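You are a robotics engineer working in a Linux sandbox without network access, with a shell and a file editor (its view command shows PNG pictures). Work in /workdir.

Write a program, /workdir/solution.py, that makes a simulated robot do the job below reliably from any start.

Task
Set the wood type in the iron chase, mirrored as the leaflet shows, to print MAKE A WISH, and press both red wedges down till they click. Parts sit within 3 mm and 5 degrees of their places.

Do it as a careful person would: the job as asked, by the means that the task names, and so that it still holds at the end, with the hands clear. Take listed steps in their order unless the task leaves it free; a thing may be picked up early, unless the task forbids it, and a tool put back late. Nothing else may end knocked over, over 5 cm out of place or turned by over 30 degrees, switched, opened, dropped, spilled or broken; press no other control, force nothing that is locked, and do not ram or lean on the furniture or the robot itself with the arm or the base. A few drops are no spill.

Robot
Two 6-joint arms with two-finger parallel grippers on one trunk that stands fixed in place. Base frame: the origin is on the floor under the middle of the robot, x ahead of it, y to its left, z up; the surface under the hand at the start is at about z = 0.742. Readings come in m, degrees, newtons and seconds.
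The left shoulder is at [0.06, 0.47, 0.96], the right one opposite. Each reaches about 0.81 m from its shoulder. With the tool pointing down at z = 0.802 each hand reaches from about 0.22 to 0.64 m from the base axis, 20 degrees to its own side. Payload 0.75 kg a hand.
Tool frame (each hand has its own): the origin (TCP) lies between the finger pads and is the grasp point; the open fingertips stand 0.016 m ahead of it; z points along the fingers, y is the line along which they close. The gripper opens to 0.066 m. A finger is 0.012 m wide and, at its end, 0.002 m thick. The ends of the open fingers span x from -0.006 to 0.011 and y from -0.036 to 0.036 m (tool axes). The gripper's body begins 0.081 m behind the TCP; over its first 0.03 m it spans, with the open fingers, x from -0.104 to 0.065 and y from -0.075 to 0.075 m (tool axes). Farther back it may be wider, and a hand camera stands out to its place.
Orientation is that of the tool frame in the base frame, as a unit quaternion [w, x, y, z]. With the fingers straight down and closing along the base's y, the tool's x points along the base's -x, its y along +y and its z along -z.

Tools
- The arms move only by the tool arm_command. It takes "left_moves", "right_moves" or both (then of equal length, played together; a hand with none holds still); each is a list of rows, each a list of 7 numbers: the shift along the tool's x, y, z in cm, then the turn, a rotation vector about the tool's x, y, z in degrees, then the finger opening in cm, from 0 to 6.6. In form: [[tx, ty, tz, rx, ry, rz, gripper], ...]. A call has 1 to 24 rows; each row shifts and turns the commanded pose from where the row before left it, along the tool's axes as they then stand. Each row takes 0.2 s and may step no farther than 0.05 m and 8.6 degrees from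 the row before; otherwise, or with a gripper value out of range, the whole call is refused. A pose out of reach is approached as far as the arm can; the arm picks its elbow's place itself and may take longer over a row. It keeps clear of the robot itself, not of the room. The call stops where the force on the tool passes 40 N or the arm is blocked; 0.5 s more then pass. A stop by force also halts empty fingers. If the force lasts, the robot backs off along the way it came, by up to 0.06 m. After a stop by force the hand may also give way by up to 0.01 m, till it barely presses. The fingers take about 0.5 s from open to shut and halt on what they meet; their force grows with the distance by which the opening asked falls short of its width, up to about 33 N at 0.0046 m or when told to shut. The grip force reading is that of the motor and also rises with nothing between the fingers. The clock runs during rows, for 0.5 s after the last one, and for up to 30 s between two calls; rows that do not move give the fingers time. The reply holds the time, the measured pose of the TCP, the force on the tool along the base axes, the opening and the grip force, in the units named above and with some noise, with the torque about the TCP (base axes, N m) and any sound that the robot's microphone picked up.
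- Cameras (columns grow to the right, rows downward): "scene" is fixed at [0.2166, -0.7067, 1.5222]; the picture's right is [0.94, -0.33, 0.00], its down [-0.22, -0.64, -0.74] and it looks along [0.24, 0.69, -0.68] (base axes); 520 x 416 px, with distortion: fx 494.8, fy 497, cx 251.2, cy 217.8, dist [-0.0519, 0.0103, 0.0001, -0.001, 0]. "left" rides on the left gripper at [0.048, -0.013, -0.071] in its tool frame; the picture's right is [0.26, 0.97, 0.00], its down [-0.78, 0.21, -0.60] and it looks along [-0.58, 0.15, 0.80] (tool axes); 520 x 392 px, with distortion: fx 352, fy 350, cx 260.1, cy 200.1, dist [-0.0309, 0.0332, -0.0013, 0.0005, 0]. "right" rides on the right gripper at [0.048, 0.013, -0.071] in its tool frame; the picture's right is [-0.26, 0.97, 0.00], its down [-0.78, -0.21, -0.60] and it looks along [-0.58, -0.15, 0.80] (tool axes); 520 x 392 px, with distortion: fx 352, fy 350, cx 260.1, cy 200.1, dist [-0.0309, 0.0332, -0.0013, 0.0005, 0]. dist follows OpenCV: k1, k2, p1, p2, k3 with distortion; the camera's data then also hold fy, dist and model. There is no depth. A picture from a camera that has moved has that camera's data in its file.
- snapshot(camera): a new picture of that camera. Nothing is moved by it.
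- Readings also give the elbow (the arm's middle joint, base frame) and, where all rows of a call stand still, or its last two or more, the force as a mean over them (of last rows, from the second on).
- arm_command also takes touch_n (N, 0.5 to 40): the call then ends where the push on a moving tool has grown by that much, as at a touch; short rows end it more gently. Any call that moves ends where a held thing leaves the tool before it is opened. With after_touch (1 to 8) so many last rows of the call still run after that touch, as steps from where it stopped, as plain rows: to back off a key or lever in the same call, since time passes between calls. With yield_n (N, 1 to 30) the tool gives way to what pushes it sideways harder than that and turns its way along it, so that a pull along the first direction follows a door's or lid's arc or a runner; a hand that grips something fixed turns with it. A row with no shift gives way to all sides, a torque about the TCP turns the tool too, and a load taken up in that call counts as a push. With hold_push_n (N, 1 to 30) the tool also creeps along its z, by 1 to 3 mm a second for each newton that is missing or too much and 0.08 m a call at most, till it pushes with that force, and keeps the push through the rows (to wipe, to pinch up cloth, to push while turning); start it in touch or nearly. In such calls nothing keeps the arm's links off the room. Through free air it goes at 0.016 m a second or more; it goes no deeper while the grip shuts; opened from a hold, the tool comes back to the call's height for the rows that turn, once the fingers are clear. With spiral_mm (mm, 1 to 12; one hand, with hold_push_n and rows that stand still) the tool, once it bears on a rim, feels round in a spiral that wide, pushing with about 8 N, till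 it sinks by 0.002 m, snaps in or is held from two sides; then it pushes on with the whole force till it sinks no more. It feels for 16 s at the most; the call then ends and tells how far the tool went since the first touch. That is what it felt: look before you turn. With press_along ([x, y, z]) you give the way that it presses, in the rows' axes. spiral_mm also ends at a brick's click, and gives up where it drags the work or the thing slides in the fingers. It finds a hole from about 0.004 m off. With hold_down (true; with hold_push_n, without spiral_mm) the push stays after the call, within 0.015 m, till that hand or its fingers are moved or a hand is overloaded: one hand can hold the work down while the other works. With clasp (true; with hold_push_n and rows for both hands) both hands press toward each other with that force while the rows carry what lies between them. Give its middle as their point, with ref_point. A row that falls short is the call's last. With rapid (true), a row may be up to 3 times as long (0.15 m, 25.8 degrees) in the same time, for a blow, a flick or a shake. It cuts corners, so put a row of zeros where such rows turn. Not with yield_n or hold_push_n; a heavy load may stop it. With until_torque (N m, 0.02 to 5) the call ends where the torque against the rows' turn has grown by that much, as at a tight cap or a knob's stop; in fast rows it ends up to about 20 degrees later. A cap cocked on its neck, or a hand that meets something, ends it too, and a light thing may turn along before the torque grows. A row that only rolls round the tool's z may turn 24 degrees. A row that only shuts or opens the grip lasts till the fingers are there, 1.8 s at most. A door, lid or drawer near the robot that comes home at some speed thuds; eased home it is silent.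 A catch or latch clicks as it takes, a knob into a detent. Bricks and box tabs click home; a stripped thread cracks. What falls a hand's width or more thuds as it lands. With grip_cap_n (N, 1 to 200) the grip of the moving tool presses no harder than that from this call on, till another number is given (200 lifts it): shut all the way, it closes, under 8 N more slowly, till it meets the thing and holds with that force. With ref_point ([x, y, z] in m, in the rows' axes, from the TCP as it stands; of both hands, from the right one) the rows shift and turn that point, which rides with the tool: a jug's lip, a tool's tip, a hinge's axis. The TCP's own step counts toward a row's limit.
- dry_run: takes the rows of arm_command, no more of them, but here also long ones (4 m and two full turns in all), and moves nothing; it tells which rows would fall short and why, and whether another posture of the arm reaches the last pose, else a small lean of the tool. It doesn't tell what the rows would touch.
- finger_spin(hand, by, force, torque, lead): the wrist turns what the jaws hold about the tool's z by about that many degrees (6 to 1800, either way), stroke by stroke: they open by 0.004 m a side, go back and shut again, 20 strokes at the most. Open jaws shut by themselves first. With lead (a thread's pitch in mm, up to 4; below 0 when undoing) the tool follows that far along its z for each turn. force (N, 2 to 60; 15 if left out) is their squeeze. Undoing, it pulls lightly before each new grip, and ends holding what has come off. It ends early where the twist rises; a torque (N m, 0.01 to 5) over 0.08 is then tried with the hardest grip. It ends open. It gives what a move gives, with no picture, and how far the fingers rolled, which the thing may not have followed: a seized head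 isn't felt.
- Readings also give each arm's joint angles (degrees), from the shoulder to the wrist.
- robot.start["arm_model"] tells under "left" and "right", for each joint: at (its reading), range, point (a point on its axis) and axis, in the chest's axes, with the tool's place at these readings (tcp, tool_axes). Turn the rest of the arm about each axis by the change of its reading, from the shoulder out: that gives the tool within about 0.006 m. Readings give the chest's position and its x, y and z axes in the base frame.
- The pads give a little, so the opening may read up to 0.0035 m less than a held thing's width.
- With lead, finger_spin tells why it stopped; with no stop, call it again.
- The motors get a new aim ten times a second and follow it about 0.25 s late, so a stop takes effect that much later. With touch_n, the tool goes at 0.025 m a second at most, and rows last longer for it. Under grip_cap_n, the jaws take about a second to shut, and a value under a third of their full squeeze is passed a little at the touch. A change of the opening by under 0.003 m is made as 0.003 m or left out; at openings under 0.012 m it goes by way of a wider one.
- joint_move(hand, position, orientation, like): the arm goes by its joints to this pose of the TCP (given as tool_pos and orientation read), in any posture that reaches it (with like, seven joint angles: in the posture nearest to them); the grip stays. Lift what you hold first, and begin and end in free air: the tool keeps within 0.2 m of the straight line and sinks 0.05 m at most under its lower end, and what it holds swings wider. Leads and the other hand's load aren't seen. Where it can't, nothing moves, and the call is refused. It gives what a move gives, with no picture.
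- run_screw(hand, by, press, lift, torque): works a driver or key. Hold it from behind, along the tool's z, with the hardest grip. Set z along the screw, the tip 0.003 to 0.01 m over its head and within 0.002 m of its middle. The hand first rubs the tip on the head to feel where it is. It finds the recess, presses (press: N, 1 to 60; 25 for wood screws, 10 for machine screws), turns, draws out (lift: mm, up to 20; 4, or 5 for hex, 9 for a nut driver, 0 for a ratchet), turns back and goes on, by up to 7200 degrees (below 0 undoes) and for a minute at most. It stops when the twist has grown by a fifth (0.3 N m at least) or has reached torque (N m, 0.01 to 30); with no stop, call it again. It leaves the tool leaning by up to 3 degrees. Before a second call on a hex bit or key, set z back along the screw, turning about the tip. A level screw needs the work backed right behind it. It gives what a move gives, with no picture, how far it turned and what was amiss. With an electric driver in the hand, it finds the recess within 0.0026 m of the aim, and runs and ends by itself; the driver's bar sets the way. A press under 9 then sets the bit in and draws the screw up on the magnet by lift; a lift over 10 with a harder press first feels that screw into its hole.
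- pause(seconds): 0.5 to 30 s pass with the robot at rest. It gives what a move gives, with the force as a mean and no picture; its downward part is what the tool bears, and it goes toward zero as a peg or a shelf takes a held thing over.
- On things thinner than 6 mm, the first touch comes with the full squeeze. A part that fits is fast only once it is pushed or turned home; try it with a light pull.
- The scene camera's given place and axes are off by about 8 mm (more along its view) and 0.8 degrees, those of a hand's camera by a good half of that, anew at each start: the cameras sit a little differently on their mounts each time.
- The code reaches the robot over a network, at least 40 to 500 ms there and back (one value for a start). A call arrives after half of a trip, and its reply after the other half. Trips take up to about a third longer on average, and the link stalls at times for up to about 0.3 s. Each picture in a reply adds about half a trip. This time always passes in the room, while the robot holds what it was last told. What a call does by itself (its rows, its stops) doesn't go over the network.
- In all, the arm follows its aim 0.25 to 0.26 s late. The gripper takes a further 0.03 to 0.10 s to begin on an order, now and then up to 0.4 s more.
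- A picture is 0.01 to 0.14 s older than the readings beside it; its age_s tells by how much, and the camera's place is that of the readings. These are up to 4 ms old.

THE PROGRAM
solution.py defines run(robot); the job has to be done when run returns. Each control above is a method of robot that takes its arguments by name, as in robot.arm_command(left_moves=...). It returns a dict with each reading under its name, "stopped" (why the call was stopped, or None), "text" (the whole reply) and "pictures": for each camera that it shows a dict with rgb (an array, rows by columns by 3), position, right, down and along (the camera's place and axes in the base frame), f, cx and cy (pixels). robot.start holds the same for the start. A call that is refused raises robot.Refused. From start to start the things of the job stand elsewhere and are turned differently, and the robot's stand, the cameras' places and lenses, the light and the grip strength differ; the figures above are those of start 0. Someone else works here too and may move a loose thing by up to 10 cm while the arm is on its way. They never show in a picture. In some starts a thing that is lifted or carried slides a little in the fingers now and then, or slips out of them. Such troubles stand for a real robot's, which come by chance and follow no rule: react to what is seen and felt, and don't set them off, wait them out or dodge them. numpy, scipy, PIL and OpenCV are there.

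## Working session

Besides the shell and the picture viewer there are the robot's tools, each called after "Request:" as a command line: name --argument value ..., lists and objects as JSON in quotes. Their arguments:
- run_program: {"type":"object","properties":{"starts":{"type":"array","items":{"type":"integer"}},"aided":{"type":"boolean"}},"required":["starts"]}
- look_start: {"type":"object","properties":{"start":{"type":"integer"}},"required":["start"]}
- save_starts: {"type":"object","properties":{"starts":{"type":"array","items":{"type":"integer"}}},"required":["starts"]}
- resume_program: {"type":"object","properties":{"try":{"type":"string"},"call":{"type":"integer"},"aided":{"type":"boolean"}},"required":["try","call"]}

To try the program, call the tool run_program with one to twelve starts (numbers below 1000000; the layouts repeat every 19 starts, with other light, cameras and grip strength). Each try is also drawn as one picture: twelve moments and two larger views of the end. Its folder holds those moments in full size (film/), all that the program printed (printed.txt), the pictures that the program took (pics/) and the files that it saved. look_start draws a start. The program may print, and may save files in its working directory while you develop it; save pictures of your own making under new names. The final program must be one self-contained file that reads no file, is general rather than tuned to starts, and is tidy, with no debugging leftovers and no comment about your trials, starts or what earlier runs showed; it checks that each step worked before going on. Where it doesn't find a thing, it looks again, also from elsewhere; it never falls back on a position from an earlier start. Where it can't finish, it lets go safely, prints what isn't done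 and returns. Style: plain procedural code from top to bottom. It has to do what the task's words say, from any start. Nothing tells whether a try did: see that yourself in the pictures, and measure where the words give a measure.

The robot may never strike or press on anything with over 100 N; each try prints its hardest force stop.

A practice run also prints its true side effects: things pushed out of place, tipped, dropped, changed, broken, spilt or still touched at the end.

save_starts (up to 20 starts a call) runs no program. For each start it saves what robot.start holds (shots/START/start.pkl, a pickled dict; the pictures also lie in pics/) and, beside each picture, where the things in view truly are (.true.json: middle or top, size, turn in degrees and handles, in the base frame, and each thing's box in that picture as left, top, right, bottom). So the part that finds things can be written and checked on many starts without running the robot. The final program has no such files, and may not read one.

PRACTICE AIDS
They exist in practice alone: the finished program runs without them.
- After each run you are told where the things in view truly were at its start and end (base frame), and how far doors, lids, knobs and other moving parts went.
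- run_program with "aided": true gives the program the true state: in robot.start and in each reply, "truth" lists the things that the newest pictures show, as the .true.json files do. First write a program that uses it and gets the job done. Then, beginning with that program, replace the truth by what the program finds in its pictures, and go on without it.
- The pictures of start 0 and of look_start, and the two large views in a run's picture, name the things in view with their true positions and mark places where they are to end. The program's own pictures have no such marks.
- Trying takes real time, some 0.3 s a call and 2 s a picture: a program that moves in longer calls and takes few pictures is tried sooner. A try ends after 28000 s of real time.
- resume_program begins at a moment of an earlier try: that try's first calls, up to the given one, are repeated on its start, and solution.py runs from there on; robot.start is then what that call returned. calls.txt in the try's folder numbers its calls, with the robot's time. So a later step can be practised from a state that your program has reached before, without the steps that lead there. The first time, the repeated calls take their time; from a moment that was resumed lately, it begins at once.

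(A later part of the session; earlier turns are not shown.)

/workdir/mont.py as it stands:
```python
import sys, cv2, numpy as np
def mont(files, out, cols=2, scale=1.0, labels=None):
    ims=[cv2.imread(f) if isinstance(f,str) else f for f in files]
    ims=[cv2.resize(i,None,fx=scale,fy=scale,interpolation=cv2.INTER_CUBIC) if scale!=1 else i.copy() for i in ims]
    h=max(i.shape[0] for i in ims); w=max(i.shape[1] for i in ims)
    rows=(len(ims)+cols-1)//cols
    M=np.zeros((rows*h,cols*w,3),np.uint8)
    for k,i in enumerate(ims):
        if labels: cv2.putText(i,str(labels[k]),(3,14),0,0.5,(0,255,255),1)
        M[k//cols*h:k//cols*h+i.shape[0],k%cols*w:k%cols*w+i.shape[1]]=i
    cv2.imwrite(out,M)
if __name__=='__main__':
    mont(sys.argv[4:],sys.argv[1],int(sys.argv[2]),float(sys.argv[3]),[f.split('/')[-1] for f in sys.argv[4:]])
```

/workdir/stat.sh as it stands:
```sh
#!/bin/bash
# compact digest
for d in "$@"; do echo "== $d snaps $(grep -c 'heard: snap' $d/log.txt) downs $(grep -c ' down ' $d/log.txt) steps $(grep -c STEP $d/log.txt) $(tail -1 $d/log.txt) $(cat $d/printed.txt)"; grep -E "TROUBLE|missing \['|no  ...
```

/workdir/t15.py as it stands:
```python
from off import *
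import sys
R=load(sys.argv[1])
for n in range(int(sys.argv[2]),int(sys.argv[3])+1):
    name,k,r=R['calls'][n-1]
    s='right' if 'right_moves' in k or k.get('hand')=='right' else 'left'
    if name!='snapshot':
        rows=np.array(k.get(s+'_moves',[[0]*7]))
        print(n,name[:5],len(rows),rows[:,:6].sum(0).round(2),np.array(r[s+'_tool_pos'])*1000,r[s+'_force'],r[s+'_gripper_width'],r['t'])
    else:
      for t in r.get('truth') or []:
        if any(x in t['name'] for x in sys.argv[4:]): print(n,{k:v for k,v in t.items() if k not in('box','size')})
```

Request:
run_program --starts '[36,30,33,35,1,2]' --aided true

```text
start 36: the program ran to its end; ended at 891 s after 509 calls; force stops 0; side effects: none; picture: runs/013_start36/film.png
truly, at the start (base frame, m): letter m block middle [0.519, -0.046, 0.764], turned -85.0 degrees; letter a block middle [0.454, 0.109, 0.764], turned 91.0 degrees; letter k block middle [0.436, -0.06, 0.764], turned -89.0 degrees; letter e block middle [0.461, -0.21, 0.754], turned -22.0 degrees; blank spacer block middle [0.454, 0.047, 0.763], turned -93.0 degrees; letter a block middle [0.519, -0.108, 0.764], turned -85.0 degrees; star block middle [0.401, 0.041, 0.764], turned -169.0 degrees; letter w block middle [0.306, 0.035, 0.754], turned -133.0 degrees; letter i block middle [0.335, -0.1, 0.754], turned -150.0 degrees; letter s block middle [0.519, 0.078, 0.764], turned -91.0 degrees; letter h block middle [0.375, 0.119, 0.764], turned 34.0 degrees; exclamation mark block middle [0.519, 0.016, 0.764], turned 92.0 degrees; red wedge middle [0.444, -0.017, 0.76], turned 0.0 degrees; red wedge middle [0.435, -0.147, 0.76], turned 166.0 degrees; type tray middle [0.454, -0.015, 0.75], turned -90.0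 degrees; iron chase middle [0.474, 0.285, 0.75], turned -90.0 degrees
truly, at the end (base frame, m): letter m block middle [0.502, 0.219, 0.758], turned -90.0 degrees; letter a block middle [0.503, 0.249, 0.758], turned -90.0 degrees; letter k block middle [0.503, 0.275, 0.758], turned -90.0 degrees; letter e block middle [0.502, 0.299, 0.758], turned -90.0 degrees; blank spacer block middle [0.502, 0.317, 0.757], turned -90.0 degrees; letter a block middle [0.503, 0.337, 0.758], turned -90.0 degrees; star block middle [0.446, 0.22, 0.758], turned -90.0 degrees; letter w block middle [0.445, 0.257, 0.758], turned -90.0 degrees; letter i block middle [0.446, 0.281, 0.758], turned -90.0 degrees; letter s block middle [0.446, 0.299, 0.758], turned -90.0 degrees; letter h block middle [0.446, 0.324, 0.758], turned 90.0 degrees; exclamation mark block middle [0.445, 0.344, 0.758], turned -90.0 degrees; red wedge middle [0.503, 0.359, 0.761], turned -90.0 degrees; red wedge middle [0.446, 0.359, 0.761], turned -90.0 degrees; folded blue t-shirt middle [0.419, 0.57, 0.773], turned -89.0 degrees; iron chase middle [0.474, 0.285, 0.75], turned -90.0 degrees

start 30: the program ran to its end; ended at 723 s after 429 calls; force stops 1, the hardest at 60 N; side effects: ty h is still touched; picture: runs/013_start30/film.png
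truly, at the start (base frame, m): letter m block middle [0.519, -0.046, 0.764], turned -85.0 degrees; letter a block middle [0.454, 0.109, 0.764], turned 91.0 degrees; letter k block middle [0.415, -0.032, 0.764], turned 167.0 degrees; letter e block middle [0.49, -0.199, 0.754], turned -4.0 degrees; blank spacer block middle [0.373, -0.026, 0.763], turned 23.0 degrees; letter a block middle [0.519, -0.108, 0.764], turned -85.0 degrees; star block middle [0.389, 0.058, 0.764], turned 4.0 degrees; letter w block middle [0.313, -0.109, 0.754], turned -67.0 degrees; letter i block middle [0.462, -0.011, 0.764], turned -153.0 degrees; letter s block middle [0.519, 0.078, 0.764], turned -91.0 degrees; letter h block middle [0.344, 0.183, 0.754], turned -55.0 degrees; exclamation mark block middle [0.519, 0.016, 0.764], turned 92.0 degrees; red wedge middle [0.449, -0.206, 0.75], turned -70.0 degrees; red wedge middle [0.323, 0.011, 0.75], turned -22.0 degrees; type tray middle [0.454, -0.015, 0.75], turned -90.0 degrees; purple album page middle [0.524, -0.355, 0.756], turned -90.0 degrees
truly, at the end (base frame, m): letter m block middle [0.502, 0.219, 0.758], turned -90.0 degrees; letter a block middle [0.502, 0.249, 0.758], turned -90.0 degrees; letter k block middle [0.502, 0.275, 0.758], turned -90.0 degrees; letter e block middle [0.502, 0.299, 0.758], turned -90.0 degrees; blank spacer block middle [0.502, 0.317, 0.757], turned -90.0 degrees; letter a block middle [0.502, 0.338, 0.758], turned -90.0 degrees; star block middle [0.445, 0.221, 0.758], turned -90.0 degrees; letter w block middle [0.359, 0.288, 0.754], turned 157.0 degrees; letter i block middle [0.445, 0.279, 0.758], turned -90.0 degrees; letter s block middle [0.445, 0.297, 0.758], turned -90.0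 degrees; letter h block middle [0.302, 0.287, 0.771], turned -57.0 degrees; exclamation mark block middle [0.519, 0.016, 0.764], turned 92.0 degrees; red wedge middle [0.449, -0.206, 0.75], turned -70.0 degrees; red wedge middle [0.323, 0.011, 0.75], turned -22.0 degrees; iron chase middle [0.473, 0.285, 0.75], turned -90.0 degrees; purple album page middle [0.524, -0.355, 0.756], turned -90.0 degrees
Not done: the part "H" could not be set; still to be set: H, !, wedge, wedge
While withdrawing: there is no free spot for the part
While withdrawing: there is no free spot for the part
While withdrawing: there is no free spot for the part

start 33: the program ran to its end; ended at 1470 s after 707 calls; force stops 1, the hardest at 40 N; side effects: none; picture: runs/013_start33/film.png
truly, at the start (base frame, m): letter m block middle [0.519, -0.096, 0.764], turned -85.0 degrees; letter a block middle [0.454, 0.059, 0.764], turned 91.0 degrees; letter k block middle [0.318, -0.238, 0.754], turned -87.0 degrees; letter e block middle [0.292, -0.087, 0.754], turned 169.0 degrees; blank spacer block middle [0.389, -0.007, 0.763], turned 21.0 degrees; letter a block middle [0.519, -0.158, 0.764], turned -85.0 degrees; star block middle [0.419, -0.165, 0.764], turned -174.0 degrees; letter w block middle [0.424, -0.253, 0.754], turned 157.0 degrees; letter i block middle [0.364, -0.257, 0.754], turned 158.0 degrees; letter s block middle [0.519, 0.028, 0.764], turned -91.0 degrees; letter h block middle [0.389, 0.059, 0.764], turned -90.0 degrees; exclamation mark block middle [0.519, -0.034, 0.764], turned 92.0 degrees; red wedge middle [0.325, 0.005, 0.75], turned 13.0 degrees; red wedge middle [0.441, -0.045, 0.76], turned 138.0 degrees; type tray middle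 [0.454, -0.065, 0.75], turned -90.0 degrees; iron chase middle [0.474, 0.235, 0.75], turned -90.0 degrees
truly, at the end (base frame, m): letter m block middle [0.507, 0.168, 0.758], turned -92.0 degrees; letter a block middle [0.507, 0.198, 0.758], turned -92.0 degrees; letter k block middle [0.508, 0.224, 0.758], turned -92.0 degrees; letter e block middle [0.509, 0.248, 0.758], turned -91.0 degrees; blank spacer block middle [0.509, 0.266, 0.757], turned -91.0 degrees; letter a block middle [0.51, 0.286, 0.758], turned -91.0 degrees; star block middle [0.45, 0.171, 0.758], turned -92.0 degrees; letter w block middle [0.451, 0.207, 0.758], turned -92.0 degrees; letter i block middle [0.452, 0.232, 0.758], turned -92.0 degrees; letter s block middle [0.452, 0.25, 0.758], turned -92.0 degrees; letter h block middle [0.452, 0.274, 0.758], turned 88.0 degrees; exclamation mark block middle [0.453, 0.294, 0.758], turned -91.0 degrees; red wedge middle [0.51, 0.308, 0.761], turned -92.0 degrees; red wedge middle [0.453, 0.31, 0.761], turned -91.0 degrees; folded blue t-shirt middle [0.419, 0.52, 0.773], turned -89.0 degrees; folded blue t-shirt middle [0.429, 0.524, 0.752], turned -91.0 degrees

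start 35: the program ran to its end; ended at 1016 s after 533 calls; force stops 0; side effects: none; picture: runs/013_start35/film.png
truly, at the start (base frame, m): letter m block middle [0.519, -0.046, 0.764], turned -85.0 degrees; letter a block middle [0.454, 0.109, 0.764], turned 91.0 degrees; letter k block middle [0.32, -0.148, 0.754], turned 51.0 degrees; letter e block middle [0.326, -0.031, 0.754], turned -162.0 degrees; blank spacer block middle [0.409, 0.034, 0.763], turned 104.0 degrees; letter a block middle [0.519, -0.108, 0.764], turned -85.0 degrees; star block middle [0.457, -0.21, 0.754], turned -73.0 degrees; letter w block middle [0.299, 0.033, 0.754], turned 50.0 degrees; letter i block middle [0.329, -0.2, 0.754], turned -136.0 degrees; letter s block middle [0.519, 0.078, 0.764], turned -91.0 degrees; letter h block middle [0.353, 0.188, 0.754], turned 117.0 degrees; exclamation mark block middle [0.519, 0.016, 0.764], turned 92.0 degrees; red wedge middle [0.398, -0.024, 0.76], turned 90.0 degrees; red wedge middle [0.412, -0.15, 0.76], turned -95.0 degrees; type tray middle [0.454, -0.015, 0.75], turned -90.0 degrees; iron chase middle [0.474, 0.285, 0.75], turned -90.0 degrees
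truly, at the end (base frame, m): letter m block middle [0.503, 0.219, 0.758], turned -90.0 degrees; letter a block middle [0.503, 0.249, 0.758], turned -90.0 degrees; letter k block middle [0.503, 0.275, 0.758], turned -90.0 degrees; letter e block middle [0.503, 0.299, 0.758], turned -90.0 degrees; blank spacer block middle [0.502, 0.317, 0.757], turned 90.0 degrees; letter a block middle [0.503, 0.337, 0.758], turned -90.0 degrees; star block middle [0.446, 0.22, 0.758], turned -90.0 degrees; letter w block middle [0.446, 0.257, 0.758], turned -90.0 degrees; letter i block middle [0.446, 0.281, 0.758], turned -90.0 degrees; letter s block middle [0.446, 0.299, 0.758], turned -90.0 degrees; letter h block middle [0.446, 0.324, 0.758], turned 90.0 degrees; exclamation mark block middle [0.446, 0.343, 0.758], turned -90.0 degrees; red wedge middle [0.503, 0.359, 0.761], turned -90.0 degrees; red wedge middle [0.446, 0.359, 0.761], turned -90.0 degrees; folded blue t-shirt middle [0.419, 0.57, 0.773], turned -89.0 degrees; iron chase middle [0.474, 0.285, 0.75], turned -90.0 degrees

start 1: the program ran to its end; ended at 1096 s after 595 calls; force stops 0; side effects: none; picture: runs/013_start1/film.png
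truly, at the start (base frame, m): letter m block middle [0.506, -0.132, 0.764], turned 14.0 degrees; letter a block middle [0.454, 0.009, 0.764], turned 91.0 degrees; letter k block middle [0.319, -0.082, 0.754], turned 174.0 degrees; letter e block middle [0.44, -0.048, 0.764], turned -173.0 degrees; blank spacer block middle [0.388, -0.245, 0.763], turned -94.0 degrees; letter a block middle [0.519, -0.208, 0.764], turned -85.0 degrees; star block middle [0.381, -0.125, 0.764], turned -114.0 degrees; letter w block middle [0.473, -0.305, 0.754], turned -147.0 degrees; letter i block middle [0.37, -0.056, 0.764], turned -14.0 degrees; letter s block middle [0.519, -0.022, 0.764], turned -91.0 degrees; letter h block middle [0.371, 0.104, 0.754], turned 126.0 degrees; exclamation mark block middle [0.519, -0.084, 0.764], turned 92.0 degrees; red wedge middle [0.308, -0.159, 0.75], turned -16.0 degrees; red wedge middle [0.302, -0.238, 0.75], turned 0.0 degrees; type tray middle [0.454, -0.115, 0.75], turned -90.0 degrees; iron chase middle [0.474, 0.185, 0.75], turned -90.0 degrees
truly, at the end (base frame, m): letter m block middle [0.503, 0.119, 0.758], turned -90.0 degrees; letter a block middle [0.503, 0.149, 0.758], turned -90.0 degrees; letter k block middle [0.503, 0.175, 0.758], turned -90.0 degrees; letter e block middle [0.503, 0.199, 0.758], turned -90.0 degrees; blank spacer block middle [0.503, 0.217, 0.757], turned 90.0 degrees; letter a block middle [0.503, 0.237, 0.758], turned -90.0 degrees; star block middle [0.446, 0.12, 0.758], turned -90.0 degrees; letter w block middle [0.446, 0.157, 0.758], turned -90.0 degrees; letter i block middle [0.446, 0.181, 0.758], turned -90.0 degrees; letter s block middle [0.446, 0.199, 0.758], turned -90.0 degrees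; letter h block middle [0.446, 0.224, 0.758], turned -90.0 degrees; exclamation mark block middle [0.446, 0.243, 0.758], turned -90.0 degrees; red wedge middle [0.503, 0.259, 0.761], turned 90.0 degrees; red wedge middle [0.446, 0.259, 0.761], turned 90.0 degrees; folded blue t-shirt middle [0.419, 0.47, 0.773], turned -89.0 degrees; folded blue t-shirt middle [0.429, 0.474, 0.752], turned -91.0 degrees

start 2: the program ran to its end; ended at 856 s after 425 calls; force stops 0; side effects: none; picture: runs/013_start2/film.png
truly, at the start (base frame, m): letter m block middle [0.519, -0.046, 0.764], turned -85.0 degrees; letter a block middle [0.454, 0.109, 0.764], turned 91.0 degrees; letter k block middle [0.458, -0.138, 0.764], turned 125.0 degrees; letter e block middle [0.469, -0.014, 0.764], turned -23.0 degrees; blank spacer block middle [0.454, 0.047, 0.763], turned -93.0 degrees; letter a block middle [0.519, -0.108, 0.764], turned -85.0 degrees; star block middle [0.315, -0.073, 0.754], turned -53.0 degrees; letter w block middle [0.32, -0.158, 0.754], turned 26.0 degrees; letter i block middle [0.39, -0.062, 0.764], turned -51.0 degrees; letter s block middle [0.519, 0.078, 0.764], turned -91.0 degrees; letter h block middle [0.389, 0.109, 0.764], turned -90.0 degrees; exclamation mark block middle [0.519, 0.016, 0.764], turned 92.0 degrees; red wedge middle [0.414, -0.204, 0.75], turned 64.0 degrees; red wedge middle [0.328, 0.003, 0.75], turned 162.0 degrees; iron chase middle [0.474, 0.285, 0.75], turned -90.0 degrees; type tray middle [0.454, -0.015, 0.75], turned -90.0 degrees
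truly, at the end (base frame, m): letter k block middle [0.5, 0.272, 0.758], turned -89.0 degrees; letter e block middle [0.5, 0.296, 0.758], turned -89.0 degrees; blank spacer block middle [0.5, 0.313, 0.757], turned -89.0 degrees; letter a block middle [0.499, 0.334, 0.758], turned -89.0 degrees; star block middle [0.443, 0.216, 0.758], turned -89.0 degrees; letter i block middle [0.436, 0.285, 0.759], turned 1.0 degrees; letter h block middle [0.389, 0.109, 0.764], turned -90.0 degrees; red wedge middle [0.414, -0.204, 0.75], turned 64.0 degrees; red wedge middle [0.328, 0.003, 0.75], turned 162.0 degrees; folded blue t-shirt middle [0.419, 0.57, 0.773], turned -89.0 degrees; iron chase middle [0.472, 0.281, 0.75], turned -89.0 degrees; folded blue t-shirt middle [0.429, 0.575, 0.752], turned -91.0 degrees; purple album page middle [0.524, -0.355, 0.756], turned -90.0 degrees; album back cover middle [0.552, -0.55, 0.767], turned -90.0 degrees; blue album page middle [0.612, -0.355, 0.756], turned -90.0 degrees; spacer strip middle [0.662, -0.45, 0.755], turned -90.0 degrees
Not done: the part "I" could not be set; still to be set: I, S, H, !, wedge, wedge
```

```bash
cd /workdir && N=22 W=140 ./stat.sh runs/013_start30 runs/013_start2 runs/013_start33; N=8 W=120 ./stat.sh runs/013_start36 runs/013_start35 runs/013_start1; python t18.py 013 | head -1
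```

```text
== runs/013_start30 snaps 0 downs 20 steps 18 [429] real 572 cpu 46 Not done: the part "H" could not be set; still to be set: H, !, wedge, wedge
While withdrawing: there is no free spot for the part
While withdrawing: there is no free spot for the part
While withdrawing: there is no free spot for the part
[280] TROUBLE INJECTED W [431.2 250.1 777.2]
[280] TROUBLE slip
[350] TROUBLE INJECTED I [430.8 270.1 778.5]
[350] TROUBLE slip
[418] TROUBLE INJECTED H [431.1 315.5 776.3]
[418] TROUBLE slip
[424] TROUBLE something lies where the part was to be put down
[429]    >> arm_command stopped in row 8 (left hand): the force on the tool passed its limit at 60 N (the readings are from after the stop);
[429] TROUBLE the left arm stopped: stopped in row 8 (left hand): the force on the tool passed its limit at 60 N (the readings are from afte
[429] TROUBLE there is no free spot for the part
[429] TROUBLE there is no free spot for the part
[429] TROUBLE there is no free spot for the part
[429] TROUBLE there is no free spot for the part
[429] TROUBLE there is no free spot for the part
[429] TROUBLE there is no free spot for the part
[429] TROUBLE there is no free spot for the part
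[429] TROUBLE there is no free spot for the part
[429] TROUBLE there is no free spot for the part
[429] TROUBLE there is no free spot for the part
[429] TROUBLE there is no free spot for the part
[429] TROUBLE there is no free spot for the part
[429] TROUBLE there is no free spot for the part
== runs/013_start2 snaps 0 downs 12 steps 16 [425] real 681 cpu 119 Not done: the part "I" could not be set; still to be set: I, S, H, !, wedge, wedge
[290] TROUBLE the fingers did not close on the part
[310] missing ['I']
[310] missing ['I']
[363] missing ['I']
[363] missing ['I']
[418] missing ['I']
[418] missing ['I']
== runs/013_start33 snaps 2 downs 17 steps 31 [707] real 1031 cpu 59 
[182]    >> arm_command stopped in row 1 (left hand): the force on the tool passed its limit at 40 N (the readings are from after the stop);
[182] TROUBLE the left arm stopped: stopped in row 1 (left hand): the force on the tool passed its limit at 40 N (the readings are from afte
[388] TROUBLE INJECTED H [438.3 254.1 779.4]
[388] TROUBLE slip
[533] TROUBLE INJECTED wedge [417.9 228.7 817.8]
[533] TROUBLE slip
== runs/013_start36 snaps 2 downs 17 steps 23 [509] real 691 cpu 46 
== runs/013_start35 snaps 2 downs 17 steps 25 [533] real 756 cpu 51 
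== runs/013_start1 snaps 2 downs 15 steps 29 [595] real 797 cpu 54 
[230] TROUBLE INJECTED A [ 427.6 -150.   815.4]
[230] TROUBLE slip
98 20 first tries 79 16
```

View /workdir/runs/013_start30/film.png

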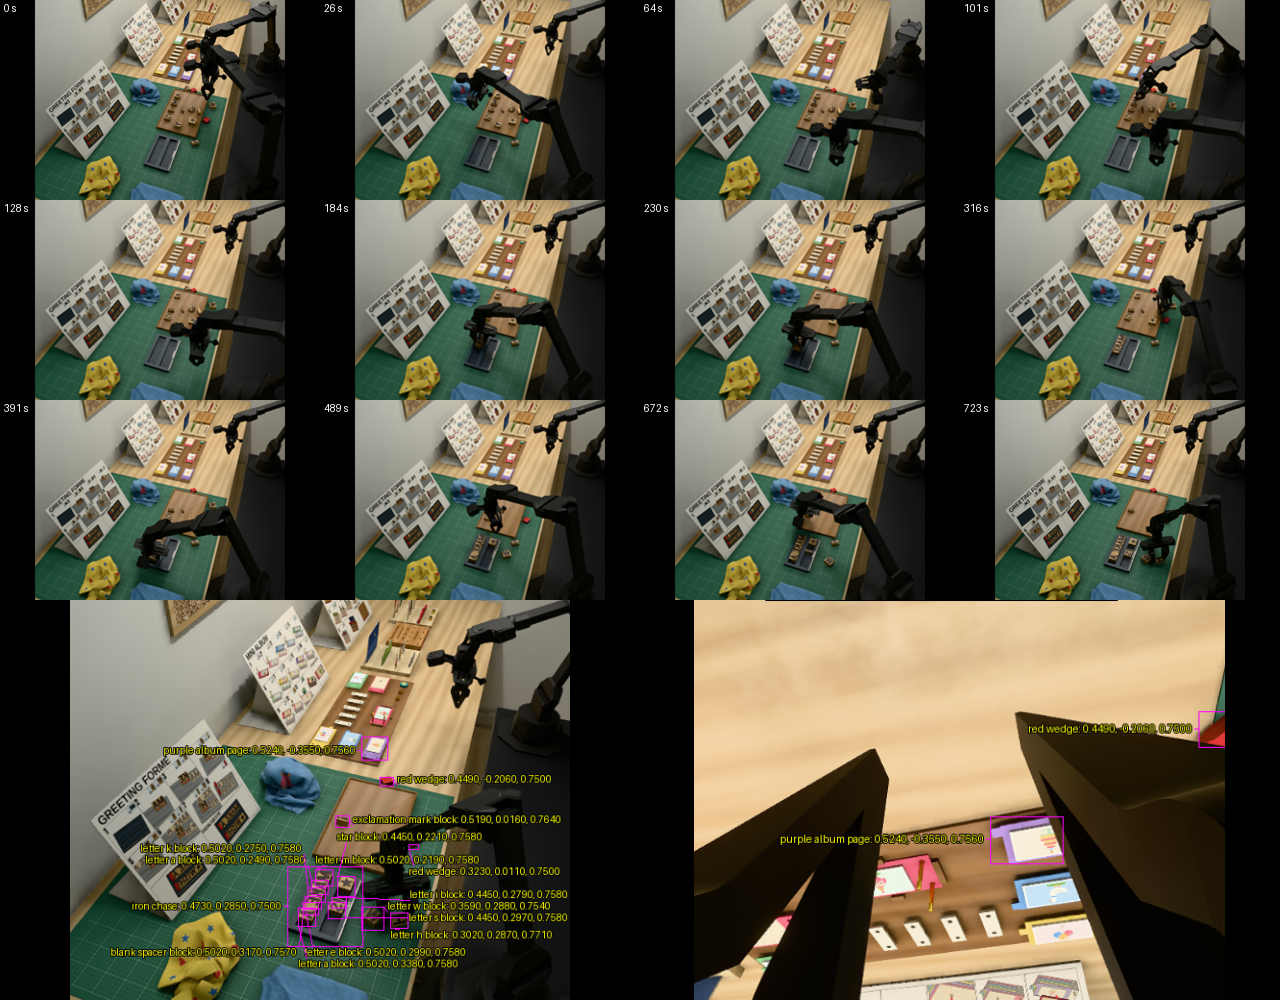

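```bash
cd /workdir && awk -F'[][]' '$2>=262 && $2<=335' runs/013_start30/log.txt | cut -c1-150; echo ...; awk -F'[][]' '$2>=405 && $2<=429' runs/013_start30/log.txt | cut -c1-150 | head -24
```

```text
[262]     again W 0.71 1.0 [0.3 0.  0.1]
[263]     settle [0.4 0.4 0.1] [-0.2  0.2  0.2]
[264]   at grasp [-0.5 -0.1 -0.1]
[264]     settle [0.5 0.1 0.1] [-0.3  0.1 -0. ]
[265]   width 32.7 34.0
[268]   load 0.53 0.75 [-0.7  0.1  0.1 -0.  -0.6  0.3]
[268]     chase 0.57 0.32 [ 1.  -0.8 -0.2]
[269]     settle [ 0.   0.6 -1.1] [-0.   0.2 -0.1]
[270]   down [ 0.  -1.3  6.6] spare 3.4 19.0 aside 0.0
[272]   load 0.51 0.76 [-0.2  0.   0.1 -0.5 -0.2 -0.1]
[272]     chase 0.56 0.28 [ 0.2  0.1 -0.1]
[273]     settle [ 1.6 -0.4  0. ] [-0.2 -0.   0.1]
[274]     settle [ 0.3 -0.4  0.6] [0.  0.  0.1]
[275]   down [ 0.4 -0.5  7.1] spare 3.5 18.8 aside -0.0
[277]   load 0.51 0.75 [-0.1  0.   0.  -0.4  0.  -0.2]
[277]     chase 0.57 0.28 [-0.6 -0.   0. ]
[278]     settle [-0.6  0.2 -0.4] [-0.1  0.3 -0.1]
[280] TROUBLE INJECTED W [431.2 250.1 777.2]
[280] TROUBLE slip
[285]   load 0.55 0.78 [ 1.2  0.1  3.2 -0.3 -0.2 -0.2]
[286]   put [ 0.7 -1.1  0.1] 13.236771637092026
[296]     chase 0.5 2.77 [-0.9  0.7 -0.1]
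[306]     again H 0.61 1.86 [ 0.1  0.2 -0.2]
[306]     again W 0.67 2.94 [-0.1  0.3  0.2]
[306] missing []
[306] missing []
[306] STEP W left final 0.4 (0, 0) [351.2 248.4 752.5] -> [0. 0. 0.]
[310]     again W 0.76 1.0 [ 0.4  0.3 -0.1]
[311]     settle [-0.3  0.2 -0.6] [-0.2 -0.1 -0. ]
[312]   at grasp [ 1.  -0.4  0.7]
[312]     settle [-1.   0.4 -0.7] [-0.1 -0.  -0.1]
[313]   width 32.7 34.00000000000001
[316]   load 0.68 0.8 [-0.2  0.1 -0.  -0.1 -0.6 -0.1]
[316]     chase 0.63 0.21 [-0.2  0.1  0. ]
[317]     settle [ 0.2 -0.1 -0.5] [-0.  -0.1 -0.3]
[318]   down [ 0.  -0.3  0.6] spare 2.5 3.2 aside 0.0
[319]   slid [ 0.5 -4.4  0.4]
[322]     chase 0.65 0.33 [ 0.1 -0.3  0.3]
[322]   in slot W 0.75 [-0.9  0.1 -0.2 -0.   0.8 -0.6]
[322] STEP I left  3.7 (0, 0) [448.2 -25.8 762.7] -> [389.6  89.9 762.5]
[325]     again ! 0.81 0.75 [0.2 0.5 0.1]
[325]     again I 0.82 1.0 [-0.2 -0.1  0.1]
[326]     settle [-1.   0.4 -0.6] [ 0.   0.2 -0.1]
[327]   at grasp [ 0.7 -0.2 -0.4]
[327]     settle [-0.7  0.2  0.4] [-0.   0.  -0.1]
[328]   width 10.8 12.000000000000002
[333]   load 0.44 0.42 [-0.5  0.1 -0.1  0.2 -0.4  0.1]
[334]   put [ 0.5 -0.7 -0. ] 8.034641724395385
...
[405]     chase 0.43 0.34 [-0.3 -0.2  0.2]
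[405]   in slot S 0.78 [ 2.2 -0.1  0.8  0.   0.8 -0.2]
[405] STEP H left final 1.2 (0, 0) [330.1 168.4 752.6] -> [0. 0. 0.]
[408]     again H 0.8 1.0 [ 0.1 -0.5  0.9]
[409]     settle [-0.1  0.6 -1. ] [-0.1 -0.1  0.5]
[410]   at grasp [ 0.  -0.4  0.3]
[410]     settle [-0.   0.4 -0.3] [-0.1 -0.1  0.5]
[411]   width 32.7 34.0
[414]   load 0.72 0.76 [ 0.9  0.2 -1.3 -0.1  2.  -0.2]
[414]     chase 0.41 0.18 [ 0.2  0.2 -0.2]
[415]     settle [ 0.3 -1.2  0.6] [-0.1  0.   0.4]
[416]   down [-0.5  0.  -0.2] spare 4.8 3.6 aside 0.0
[418] TROUBLE INJECTED H [431.1 315.5 776.3]
[418] TROUBLE slip
[423]   load 0.76 0.74 [-8.4 -0.2 -0.7 -2.3  2.9  0.9]
[424]   put [ 8.2  1.3 12.4] 10.471082795025621
[424] TROUBLE something lies where the part was to be put down
[428]   load 0.67 0.65 [  2.   -0.3 -10.9   0.2  -0.6  -0.4]
[429]    >> arm_command stopped in row 8 (left hand): the force on the tool passed its limit at 60 N (the readings are from after the stop); the comma
[429] TROUBLE the left arm stopped: stopped in row 8 (left hand): the force on the tool passed its limit at 60 N (the readings are from after the stop
[429] TROUBLE there is no free spot for the part
[429] TROUBLE there is no free spot for the part
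[429] TROUBLE there is no free spot for the part
[429] TROUBLE there is no free spot for the part
```

```bash
cd /workdir && awk -F'[][]' '$2>=240 && $2<=312' runs/013_start2/log.txt | cut -c1-150; echo; awk -F'[][]' '$2>=165 && $2<=215' runs/013_start33/log.txt | cut -c1-170
```

```text
[241]     again W 0.74 1.0 [-0.2  0.  -0. ]
[242]     settle [-0.8 -0.2 -0.5] [-0.1 -0.  -0.1]
[243]   at grasp [1.  0.3 0.4]
[243]     settle [-1.  -0.3 -0.4] [-0.1  0.1 -0. ]
[244]   width 32.9 34.0
[248]   load 0.69 0.77 [-0.1  0.2 -0.3 -0.6  1.4 -0.2]
[249]   put [1.1 1.2 1.1] 9.271387338617876
[251] STEP W left final 0.7 (0, 0) [291.8  50.8 752.5] -> [0. 0. 0.]
[255]     again wedge 0.54 1.72 [ 0.8  0.2 -0.6]
[255]     again W 0.68 1.0 [-0.2 -0.7 -0.3]
[256]     settle [-0.7 -1.  -0.6] [-0.2 -0.1 -0.1]
[257]   at grasp [-0.1  0.3  1.3]
[257]     settle [ 0.1 -0.3 -1.3] [-0.1 -0.1 -0.1]
[258]   width 32.9 34.0
[262]   load 0.5 0.76 [-0.1  0.  -0.8  0.2 -0.   0.5]
[262]     chase 0.6 0.39 [-0.4  0.3 -0.1]
[263]     settle [-0.1 -0.5 -0.9] [-0.  0.  0.]
[264]   down [-0.2  0.2  0.3] spare 2.5 3.8 aside 0.0
[265]   slid [ 0.1 -4.6 -0.2]
[268]     chase 0.56 0.51 [ 0.  -0.3  0.3]
[268]   in slot W 0.65 [-0.1 -0.3  0.5 -0.1  0.9  0.4]
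[268] STEP I left final 1.9 (0, 0) [376.1 -76.9 762.6] -> [0. 0. 0.]
[271]     again I 0.68 1.0 [ 0.2 -0.3  0. ]
[271]     again wedge 0.0 0.0 [0. 0. 0.]
[272]     settle [ 0.2  1.3 -1.5] [-0.1 -0.1  0. ]
[273]   at grasp [-0.6  1.1 -1.4]
[273]     settle [ 0.6 -1.1  1.4] [-0.1 -0.5  0. ]
[274]   width 32.9 34.0
[278]   load 0.57 0.7 [ 7.1  0.1  3.1 -0.1 33.5  0.1]
[278]     chase 0.52 0.42 [ 0.1 -0.4  0.1]
[279]     settle [-0.4 -2.1 -0.4] [-0.3  0.1  0.2]
[280]     settle [-0.4 -1.9 -0.4] [-0.1  0.  -0. ]
[281]     settle [-0.4 -1.8 -0.4] [-0.2  0.  -0. ]
[283]   down [2.1 5.5 2.1] spare 2.5 10.5 aside 0.0
[284]   slid [4.7 1.4 2.1]
[287]     chase 0.41 0.83 [ 1.3 -4.   0.4]
[287]   in slot I 0.34 [ 9.   0.1  0.7  0.1  5.3 -0.3]
[290]   width 0.0 34.0
[290] TROUBLE the fingers did not close on the part
[300]     chase 0.49 2.75 [-4.1  0.7  0.3]
[310] missing ['I']
[310] missing ['I']

[167]     chase 0.58 0.38 [-0.  -0.2  0.1]
[167]   in slot E 0.75 [-0.3 -0.1  0.3  0.1  0.8 -0.2]
[167] STEP spacer left final 1.1 (0, 0) [375.1 -21.8 762.1] -> [0. 0. 0.]
[171]     again spacer 0.61 1.0 [-0.3 -0.4  0. ]
[171]     again wedge 0.48 0.89 [ 0.1 -0.4  0.3]
[171]     again wedge 0.67 0.88 [-0.2 -0.3 -0.7]
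[172]     settle [ 0.9 -0.7 -0.4] [-0.2  0.   0.3]
[173]   at grasp [-1.5  2.5 -2.9]
[173]     settle [ 1.5 -2.5  2.9] [-0.4 -0.2 -0.1]
[175]   width 32.9 34.0
[180]   load 0.49 0.59 [ 0.3 -0.  -1.6  0.  -0.  -0.3]
[180]     chase 0.72 0.25 [ 0.2 -0.2  0.3]
[182]    >> arm_command stopped in row 1 (left hand): the force on the tool passed its limit at 40 N (the readings are from after the stop); the commanded pose is now the
[182] TROUBLE the left arm stopped: stopped in row 1 (left hand): the force on the tool passed its limit at 40 N (the readings are from after the stop); the commanded pos
[183]    >> arm_command None ['stops so far: 1, the hardest at 40 N']
[184]    >> joint_move None ['stops so far: 1, the hardest at 40 N']
[185]    >> arm_command None ['stops so far: 1, the hardest at 40 N']
[186]    >> arm_command None ['stops so far: 1, the hardest at 40 N']
[187]    >> arm_command None ['stops so far: 1, the hardest at 40 N']
[189]    >> arm_command None ['stops so far: 1, the hardest at 40 N']
[191]    >> arm_command None ['stops so far: 1, the hardest at 40 N']
[192]     chase 0.5 2.55 [ 4.7 -0.2 -1.7]
[193]    >> arm_command None ['stops so far: 1, the hardest at 40 N']
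[194]    >> arm_command None ['stops so far: 1, the hardest at 40 N']
[195]    >> arm_command None ['stops so far: 1, the hardest at 40 N']
[197]    >> arm_command None ['stops so far: 1, the hardest at 40 N']
[199]    >> arm_command None ['stops so far: 1, the hardest at 40 N']
[201]    >> arm_command None ['stops so far: 1, the hardest at 40 N']
[202] missing []
[202] missing []
[202] STEP spacer left final 0.3 (0.003, 0) [494.3 257.9 756.6] -> [0. 0. 0.]
[203]    >> arm_command None ['stops so far: 1, the hardest at 40 N']
[204]    >> arm_command None ['stops so far: 1, the hardest at 40 N']
[205]     again spacer 0.83 1.0 [-0.1 -0.2  0.2]
[206]    >> arm_command None ['stops so far: 1, the hardest at 40 N']
[206]     settle [-0.1 -0.5 -0.9] [-0.   0.1  0.1]
[207]    >> arm_command None ['stops so far: 1, the hardest at 40 N']
[207]   at grasp [ 0.4 -0.8  0.2]
[207]     settle [-0.4  0.8 -0.2] [ 0.3  0.2 -0.1]
[208]    >> arm_command None ['stops so far: 1, the hardest at 40 N']
[208]   width 32.9 34.0
[209]    >> arm_command None ['stops so far: 1, the hardest at 40 N']
[210]    >> arm_command None ['stops so far: 1, the hardest at 40 N']
[211]   load unclear 0.33 0.74 [ 7.9  0.5  0.8  0.4 -0.   0.3]
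[211]     chase 0.58 0.6 [ 0.2 -0.5  0. ]
[212]    >> arm_command None ['stops so far: 1, the hardest at 40 N']
[212]     settle [-0.3  0.2  0.4] [0.  0.1 0.1]
[213]    >> arm_command None ['stops so far: 1, the hardest at 40 N']
[213]   down [-0.2  0.2 -0.3] spare 2.5 4.0 aside 0.0
[214]    >> arm_command None ['stops so far: 1, the hardest at 40 N']
[214]   slid [ 0.3 -4.4 -0.2]
[215]    >> arm_command None ['stops so far: 1, the hardest at 40 N']
```

```bash
cd /workdir && awk -F'[][]' '$2>=335 && $2<=405' runs/013_start30/log.txt | grep -v settle | cut -c1-130; python t15.py 013_start30 347 358 "letter w" "letter i"| cut -c1-170; echo; python t15.py 013_start33 172 184 "spacer" "letter e" chase| cut -c1-170; echo; python t15.py 013_start2 271 287 "letter i" | cut -c1-170; cat t11.py
```

```text
[336] STEP I left final 0.6 (0, 0) [390.1  89.2 762.5] -> [0. 0. 0.]
[340]     again I 0.78 1.0 [ 0.3  0.2 -0.1]
[342]   at grasp [0.7 0.2 0.7]
[343]   width 32.7 34.0
[346]   load 0.61 0.67 [-0.3  0.  -0.  -0.  -0.8  0.1]
[346]     chase 0.63 0.22 [ 0.2  0.5 -0.4]
[348]   down [-0.5 -0.1  0.5] spare 2.5 3.3 aside 0.0
[350] TROUBLE INJECTED I [430.8 270.1 778.5]
[350] TROUBLE slip
[355]   load 0.81 0.69 [-6.  -0.   1.8  0.1  0.4 -0.1]
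[356]   put [ 2.4 -0.1  1.4] 14.47498223921595
[365]     chase 0.44 2.79 [0. 0. 0.]
[375]     again H 0.53 1.38 [-0.1  0.1 -0.7]
[375]     again I 0.68 3.0 [ 0.3 -0.5  0.1]
[375] missing []
[375] missing []
[375] STEP I left final 0.9 (0, 0) [352.6 269.7 752.5] -> [0. 0. 0.]
[378]     again I 0.75 1.0 [ 0.6 -0.1 -0.1]
[380]   at grasp [-0.1 -0.4  0.8]
[381]   width 32.7 34.0
[384]   load 0.76 0.72 [ 2.2  0.4 -1.1 -0.1  3.9  0.2]
[384]     chase 0.42 0.27 [-0.4 -0.2  0.2]
[386]   down [-0.7  1.1  0.2] spare 3.9 4.2 aside 0.0
[387]   slid [-0.3 -8.   0.6]
[390]     chase 0.4 0.34 [-0.2 -0.1  0. ]
[390]   in slot I 0.8 [ 1.2  0.4  0.6 -0.   0.4  0.1]
[390] STEP S left final 1.4 (0, 0) [505.1  63.2 762.5] -> [0. 0. 0.]
[393]     again S 0.77 1.0 [ 0.  -0.1 -0.1]
[393]     again ! 0.0 0.0 [0. 0. 0.]
[395]   at grasp [-0.4  0.6 -1.1]
[396]   width 32.7 34.00000000000001
[399]   load 0.71 0.75 [ 0.6  0.  -1.1 -0.1  1.  -0.1]
[399]     chase 0.41 0.24 [ 0.3 -0.  -0. ]
[401]   down [-0.2 -0.4  0.9] spare 5.7 2.9 aside 0.0
[402]   slid [-0.2 -6.5  0.7]
[405]     chase 0.43 0.34 [-0.3 -0.2  0.2]
[405]   in slot S 0.78 [ 2.2 -0.1  0.8  0.   0.8 -0.2]
[405] STEP H left final 1.2 (0, 0) [330.1 168.4 752.6] -> [0. 0. 0.]
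347 arm_c 5 [-0.25  0.34  3.02 -1.19  0.35  0.17] [444.5 291.9 791.9] [1.6, 0.2, 4.1] 0.0327 588.9
348 arm_c 6 [-0.06  0.    1.32  0.01 -0.03 -0.03] [444.5 292.2 778.3] [0.4, -0.2, 3.3] 0.0327 590.7
349 arm_c 4 [ 1.07 -0.18 -0.23  0.23  0.01  0.05] [443.5 284.6 778.7] [-7.9, 3.6, 2.2] 0.0447 592.1
350 arm_c 3 [0 0 0 0 0 0] [444.5 284.5 779.2] [-8.1, 4.8, 4.4] 0.033 593.5
351 joint 1 [0 0 0 0 0 0] [444.5 284.5 779.3] [3.0, -1.6, -1.9] 0.033 594.3
352 arm_c 3 [ 0.29 -0.41 -3.75  0.79  0.26  0.03] [444.5 284.  808.6] [1.9, -0.4, -7.2] 0.033 595.5
353 arm_c 17 [  5.52   3.51   0.44  -1.66   0.16 120.52] [369.  281.3 809.5] [8.9, -5.2, -5.0] 0.033 599.4
354 arm_c 4 [ 0.33  0.05  3.2   0.19  1.13 -0.47] [368.2 280.5 785.9] [1.3, -0.8, 4.4] 0.033 600.8
355 {'name': 'letter w block', 'centre': [0.344, 0.295, 0.764], 'yaw': 149.0, 'tilt': 1, 'foot_top_z': [0.752, 0.776]}
355 {'name': 'letter i block', 'centre': [0.37, 0.281, 0.765], 'yaw': 150.0, 'tilt': 1, 'foot_top_z': [0.753, 0.777]}
356 arm_c 6 [ 0.67  0.1   1.51 -0.38 -0.42  0.01] [365.3 284.5 774.6] [-0.1, 0.7, 16.4] 0.033 602.8
357 arm_c 2 [0. 0. 0. 0. 0. 0.] [365.1 284.6 774.8] [-2.9, 2.0, -0.5] 0.0438 604.8
358 arm_c 5 [-0.87  0.01 -4.87 -0.11 -1.69  0.29] [364.3 284.6 808.2] [-0.4, -0.6, -7.8] 0.0438 606.3

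172 arm_c 5 [ 0.35 -0.39  3.86  0.4  -0.34 -0.65] [379.4  -9.8 799.2] [0.8, -1.7, 3.7] 0.0479 361.9
173 arm_c 5 [-0.02 -0.05  1.76  0.02  0.04 -0.5 ] [378.9  -8.1 778.3] [-8.3, 12.1, 2.5] 0.0479 363.8
174 arm_c 2 [-0.06  0.35 -0.43 -0.46  0.09  0.5 ] [381.  -12.  781.6] [3.6, -5.2, 2.3] 0.0479 365.1
175 arm_c 2 [0. 0. 0. 0. 0. 0.] [380.4 -12.9 781.4] [2.3, -5.6, 3.5] 0.0329 367.1
176 arm_c 3 [ 0.1   0.87 -5.73 -1.96  0.13  0.46] [380.5 -12.3 820. ] [2.7, -3.4, -5.8] 0.0329 368.7
177 arm_c 24 [  10.77    9.6    -0.79    3.82   -2.93 -184.91] [471.8 201.8 819.6] [11.7, -6.4, -4.6] 0.0329 374.4
178 arm_c 10 [ -7.81   1.59  -1.06   1.67   1.01 -66.65] [502.2 278.3 820.7] [10.0, -4.0, -4.5] 0.0329 377.4
179 arm_c 2 [-0.44  0.12  1.94 -0.98 -0.63  0.23] [504.3 279.7 814.8] [0.8, -0.4, 3.4] 0.0329 378.7
180 {'name': 'letter e block', 'centre': [0.503, 0.25, 0.758], 'yaw': -90.0, 'tilt': 0, 'foot_top_z': [0.746, 0.769]}
180 {'name': 'blank spacer block', 'centre': [0.503, 0.272, 0.795], 'yaw': -90.0, 'tilt': 0, 'foot_top_z': [0.784, 0.806]}
180 {'name': 'iron chase', 'centre': [0.474, 0.235, 0.75], 'yaw': -90.0, 'tilt': 0, 'foot_top_z': [0.742, 0.758]}
181 arm_c 6 [-0.24  0.31  2.39 -0.34 -0.11 -0.29] [503.1 279.5 790.5] [1.2, -0.8, 3.5] 0.0448 381.6
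182 arm_c 3 [0 0 0 0 0 0] [500.7 275.3 795.6] [-1.2, 0.5, 1.3] 0.0042 383.0
183 arm_c 2 [0. 0. 0. 0. 0. 0.] [500.3 274.6 795.6] [1.1, -0.6, -0.2] 0.0101 384.5
184 joint 1 [0 0 0 0 0 0] [500.3 275.1 795.6] [0.3, 1.0, -1.1] 0.0101 385.7

271 {'name': 'letter i block', 'centre': [0.39, -0.062, 0.764], 'yaw': -51.0, 'tilt': 0, 'foot_top_z': [0.752, 0.775]}
272 arm_c 5 [-0.26  0.17  3.51  0.29 -0.28 -0.06] [387.  -59.6 798.1] [-7.5, 12.0, 2.7] 0.0477 517.6
273 arm_c 5 [ 0.97  0.17  2.07 -0.41  0.76 -0.12] [386.6 -57.2 777.7] [-2.1, 1.6, 3.8] 0.0477 519.3
274 arm_c 2 [0. 0. 0. 0. 0. 0.] [387.6 -57.  777.4] [5.7, -8.5, 5.7] 0.0329 521.2
275 arm_c 3 [-2.27 -0.21 -5.73  0.66 -2.1   0.03] [387.9 -57.  814.3] [2.0, -1.4, -6.0] 0.0329 522.6
276 arm_c 14 [30.11 17.42 -5.67  8.37  2.17 39.07] [444.5 290.8 814. ] [8.4, -3.8, -5.2] 0.0329 526.1
277 arm_c 2 [ 0.54 -0.2   1.65  0.86  0.37 -0.31] [445.6 290.2 808. ] [-1.0, 1.3, 3.3] 0.0329 527.3
278 {'name': 'letter i block', 'centre': [0.446, 0.285, 0.79], 'yaw': -91.0, 'tilt': 1, 'foot_top_z': [0.778, 0.802]}
279 arm_c 7 [  1.32  -0.08   1.4    0.82 -33.77   2.05] [444.9 297.8 789.6] [0.4, 0.9, 2.6] 0.0329 530.1
280 arm_c 2 [-0.06 -0.01  0.19 -0.05  0.22  0.15] [444.9 297.6 789.6] [1.5, 2.3, 4.7] 0.0329 531.2
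281 arm_c 2 [-0.13  0.1   0.01 -0.02 -0.13  0.19] [444.9 297.5 789.5] [-0.7, 2.8, 4.3] 0.0329 532.3
282 arm_c 2 [-0.03 -0.01  0.04 -0.   -0.   -0.  ] [444.9 297.5 789.5] [-2.2, 2.6, 5.3] 0.0329 533.5
283 arm_c 6 [ 0.95  0.17  0.85 -0.26  0.12  0.16] [446.6 301.1 778.3] [-8.2, 4.8, 10.5] 0.0329 535.5
284 arm_c 7 [-0.64  0.2   0.39 -0.01 -0.   -0.35] [449.2 297.  778.3] [-8.7, 6.1, 7.0] 0.0329 537.6
285 arm_c 2 [0. 0. 0. 0. 0. 0.] [448.5 298.1 777.4] [-3.2, -0.1, 0.8] 0.0418 540.2
286 arm_c 5 [-2.38  0.09 -3.55 -0.93  0.44 -0.61] [447.9 296.6 811.4] [9.0, -1.4, -7.2] 0.0418 542.0
287 {'name': 'letter i block', 'centre': [0.448, 0.284, 0.758], 'yaw': -176.0, 'tilt': 90, 'foot_top_z': [0.746, 0.77]}
from off import *
import sys
run=sys.argv[1]; ns=[int(x) for x in sys.argv[2].split(',')]
F=frames(run); print([v['n'] for v in F if v['n']>=min(ns)-1 and v['n']<=max(ns)+1])
sheet(run,lambda v: min(ns)<=v['n']<=max(ns),cols=3)
```

```bash
cd /workdir && cat t13.py; sed -n '60,140p' off.py; grep -h " load" runs/01[0-3]_start*/log.txt | python -c "
import sys,re,numpy as np
A=[];U=0
for l in sys.stdin:
    v=[float(x) for x in re.findall(r'-?\d+\.?\d*',l.split(']',1)[1])]
    if 'unclear' in l: U+=1;continue
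    A.append(v)
A=np.array(A);print(len(A),U);print(np.histogram(np.abs(A[:,6]),[0,1,2,3,4,6,8,12,20,90]));print(A[np.abs(A[:,6])>5])"
```

```text
from off import *
import sys
def truth_of(v,kind,near,off):
    T=[t for t in v['truth'] or [] if kind_of(t['name'])==kind]
    if not T: return None
    return min(T,key=lambda t:np.linalg.norm(np.array(t['centre'])-off-near))
def offset(F):
    v=[v for v in F if 'chase' in v['scene'] and any(t['name']=='iron chase' for t in v['truth'] or [])][0]
    c=[t for t in v['truth'] if t['name']=='iron chase'][0]['centre']
    d=np.array(c)-v['scene']['chase'][:3,3]
    return np.r_[np.round((d[:2]-[.014,.015])/.05)*.05+[.014,.015],0]
if __name__=='__main__':
  for run in sys.argv[1:]:
    F=frames(run);off=offset(F);print('==',run,off);E=[]
    for v in F:
        a=v['scene']['arms'][v['side']]
        if not a['load']: continue
        k=a['load']['kind'];pred=v['tool']@a['load']['pose']
        t=truth_of(v,k,pred[:3,3],off)
        if t is None: print(v['n'],k,'no truth');continue
        c=lambda P:(apply(P,np.array([[0,0,MM*(k in GLYPHS)]]))[0]+off-t['centre'])@v['tool'][:3,:3]*1000
        tilt=lambda P:np.degrees(np.arccos(abs(P[2,:3]).max()))
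        fitted=[x[1] for tag,x in v['notes'] if tag=='held']
        e=c(pred);f=c(fitted[0]) if fitted else e
        E.append(np.r_[e,f])
        if np.abs(e).max()>3.5 or np.abs(f).max()>3 or abs(tilt(pred)-t['tilt'])>4 or (fitted and abs(tilt(fitted[0])-t['tilt'])>4):
            print(v['n'],k,v['side'],'pred',e.round(1),round(tilt(pred)),'fit',f.round(1) if fitted else None,round(tilt(fitted[0])) if fitted else None,'true tilt',t['tilt'])
    print('median',np.median(E,0).round(1),'mad',(1.48*np.median(np.abs(E-np.median(E,0)),0)).round(1))
    out=(V,A,R['start'].get('truth'))
    pickle.dump(out,open(f,'wb'));return out
def rect(v,pose,w,h,res):
    """picture of plane z=0 of pose; x right, y up"""
    X,Y=np.meshgrid(np.arange(-w/2,w/2,res)+res/2,-(np.arange(-h/2,h/2,res)+res/2))
    P=apply(pose,np.c_[X.ravel(),Y.ravel(),0*X.ravel()])
    u=pixels_of(v,P).astype(np.float32).reshape(*X.shape,2)
    return cv2.remap(v['rgb'],u[...,0],u[...,1],cv2.INTER_CUBIC)
def draw(v,items,scale=2,im=None):
    im=cv2.resize(bgr(v['rgb']),None,fx=scale,fy=scale,interpolation=cv2.INTER_CUBIC) if im is None else im
    for kind,pose in items:
        p=edge_contrast(v,edges_of(kind,top_axis(pose)),pose)[1]
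        for u in p: cv2.circle(im,tuple(np.round(((u+0.5)*scale-0.5)*16).astype(int)),8,(255,255,0),-1,cv2.LINE_AA,4)
    return im
def crop(v,kind,pose,size=110,scale=3):
    c=pixels_of(v,pose[None,:3,3])[0]
    return cv2.getRectSubPix(draw(v,[(kind,pose)],scale),(size*scale,size*scale),tuple(c*scale))
KIND={'blank spacer block':'spacer','star block':'star','exclamation mark block':'!','red wedge':'wedge','iron chase':'chase','type tray':'tray'}
def kind_of(n): return KIND.get(n) or (n.split()[1].upper() if n.startswith('letter') else None)
def frames(run):
    """views with the scene as believed when each was taken"""
    R=load(run);out=[];N=R['notes']
    fs=sorted([f for f in glob.glob(f'/workdir/runs/{run}/pics/*.png') if not os.path.basename(f).startswith('000_')],key=lambda f:int(os.path.basename(f).split('_')[0]))
    k=0
    for i,(n,t,v) in enumerate(N):
        if t=='view':
            v=dict(v);v['n']=n;v['file']=fs[k];k+=1;v['scene']=N[i+1][2];v['truth']=R['calls'][n-1][2].get('truth');place_view(v['scene']['arms'][v['side']],v)
            v['notes']=[(a,b) for m,a,b in N if m==n and a not in('view','scene')];out.append(v)
    return out
def ld(v):
    if 'rgb' not in v: v['rgb']=cv2.imread(v['file'])[...,::-1].copy()
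    return v
def sheet(run,ns,out='v/a.png',cols=3,scale=1):
    F=[ld(v) for v in frames(run) if (ns(v) if callable(ns) else v['n'] in ns)];ims=[]
    for v in F:
        sc=v['scene'];items=[(p['kind'],p['pose']) for p in sc['loose']+sc['set']]+[x for t,x in v['notes'] if t in('held','slot')]+[(k,sc[k]) for k in('chase',) if k in sc]
        ims.append(draw(v,items,scale))
    mont(ims,out,cols,labels=[v['n'] for v in F]);return F
691 43
(array([503, 109,  54,  12,   4,   2,   2,   4,   1]), array([ 0,  1,  2,  3,  4,  6,  8, 12, 20, 90]))
[[  0.49   0.78   6.2   -0.1   15.    -0.1   17.6   -0.1 ]
 [  0.77   1.08  -0.4   -0.1    1.1   -0.5    7.1    0.  ]
 [  0.69   0.62   0.3    0.5    3.3    0.4    6.5   -0.1 ]
 [  0.64   0.67  -1.7   -0.     3.9   -0.     5.6    0.  ]
 [  0.67   0.61  -3.3    0.     2.8    0.2   -5.9   -0.3 ]
 [  0.58   0.98   1.3   -0.1    7.9   -0.    10.9    0.2 ]
 [  0.49   0.68   0.4    0.    -2.7    0.1   -5.2   -0.6 ]
 [  0.55   0.65  -0.9   -0.1   -2.8   -0.1  -11.4    0.2 ]
 [  0.59   0.73   1.1    0.     1.8   -0.   -17.     0.1 ]
 [  0.54   0.67  -2.4    0.1   -2.3    0.   -18.4   -0.1 ]
 [  0.59   0.7    0.8   -0.     3.4   -0.3   13.9    0.5 ]
 [  0.57   0.7    7.1    0.1    3.1   -0.1   33.5    0.1 ]]
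```

```bash
cd /workdir && python t13.py runs/01[0-3]_start* 2>&1 | head -0; python t13.py $(cd runs; ls -d 01[1-3]_start*) 2>&1 | grep -v "^median\|no truth" | awk '/^==/{h=$2;next}{print h,$0}' | cut -c1-140 | head -70
```

```text
 Traceback (most recent call last):
   File "/workdir/t13.py", line 14, in <module>
     F=frames(run);off=offset(F);print('==',run,off);E=[]
                       ~~~~~~^^^
   File "/workdir/t13.py", line 8, in offset
     v=[v for v in F if 'chase' in v['scene'] and any(t['name']=='iron chase' for t in v['truth'] or [])][0]
       ~~~~~~~~~~~~~~~~~~~~~~~~~~~~~~~~~~~~~~~~~~~~~~~~~~~~~~~~~~~~~~~~~~~~~~~~~~~~~~~~~~~~~~~~~~~~~~~~~~^^^
 IndexError: list index out of range
```

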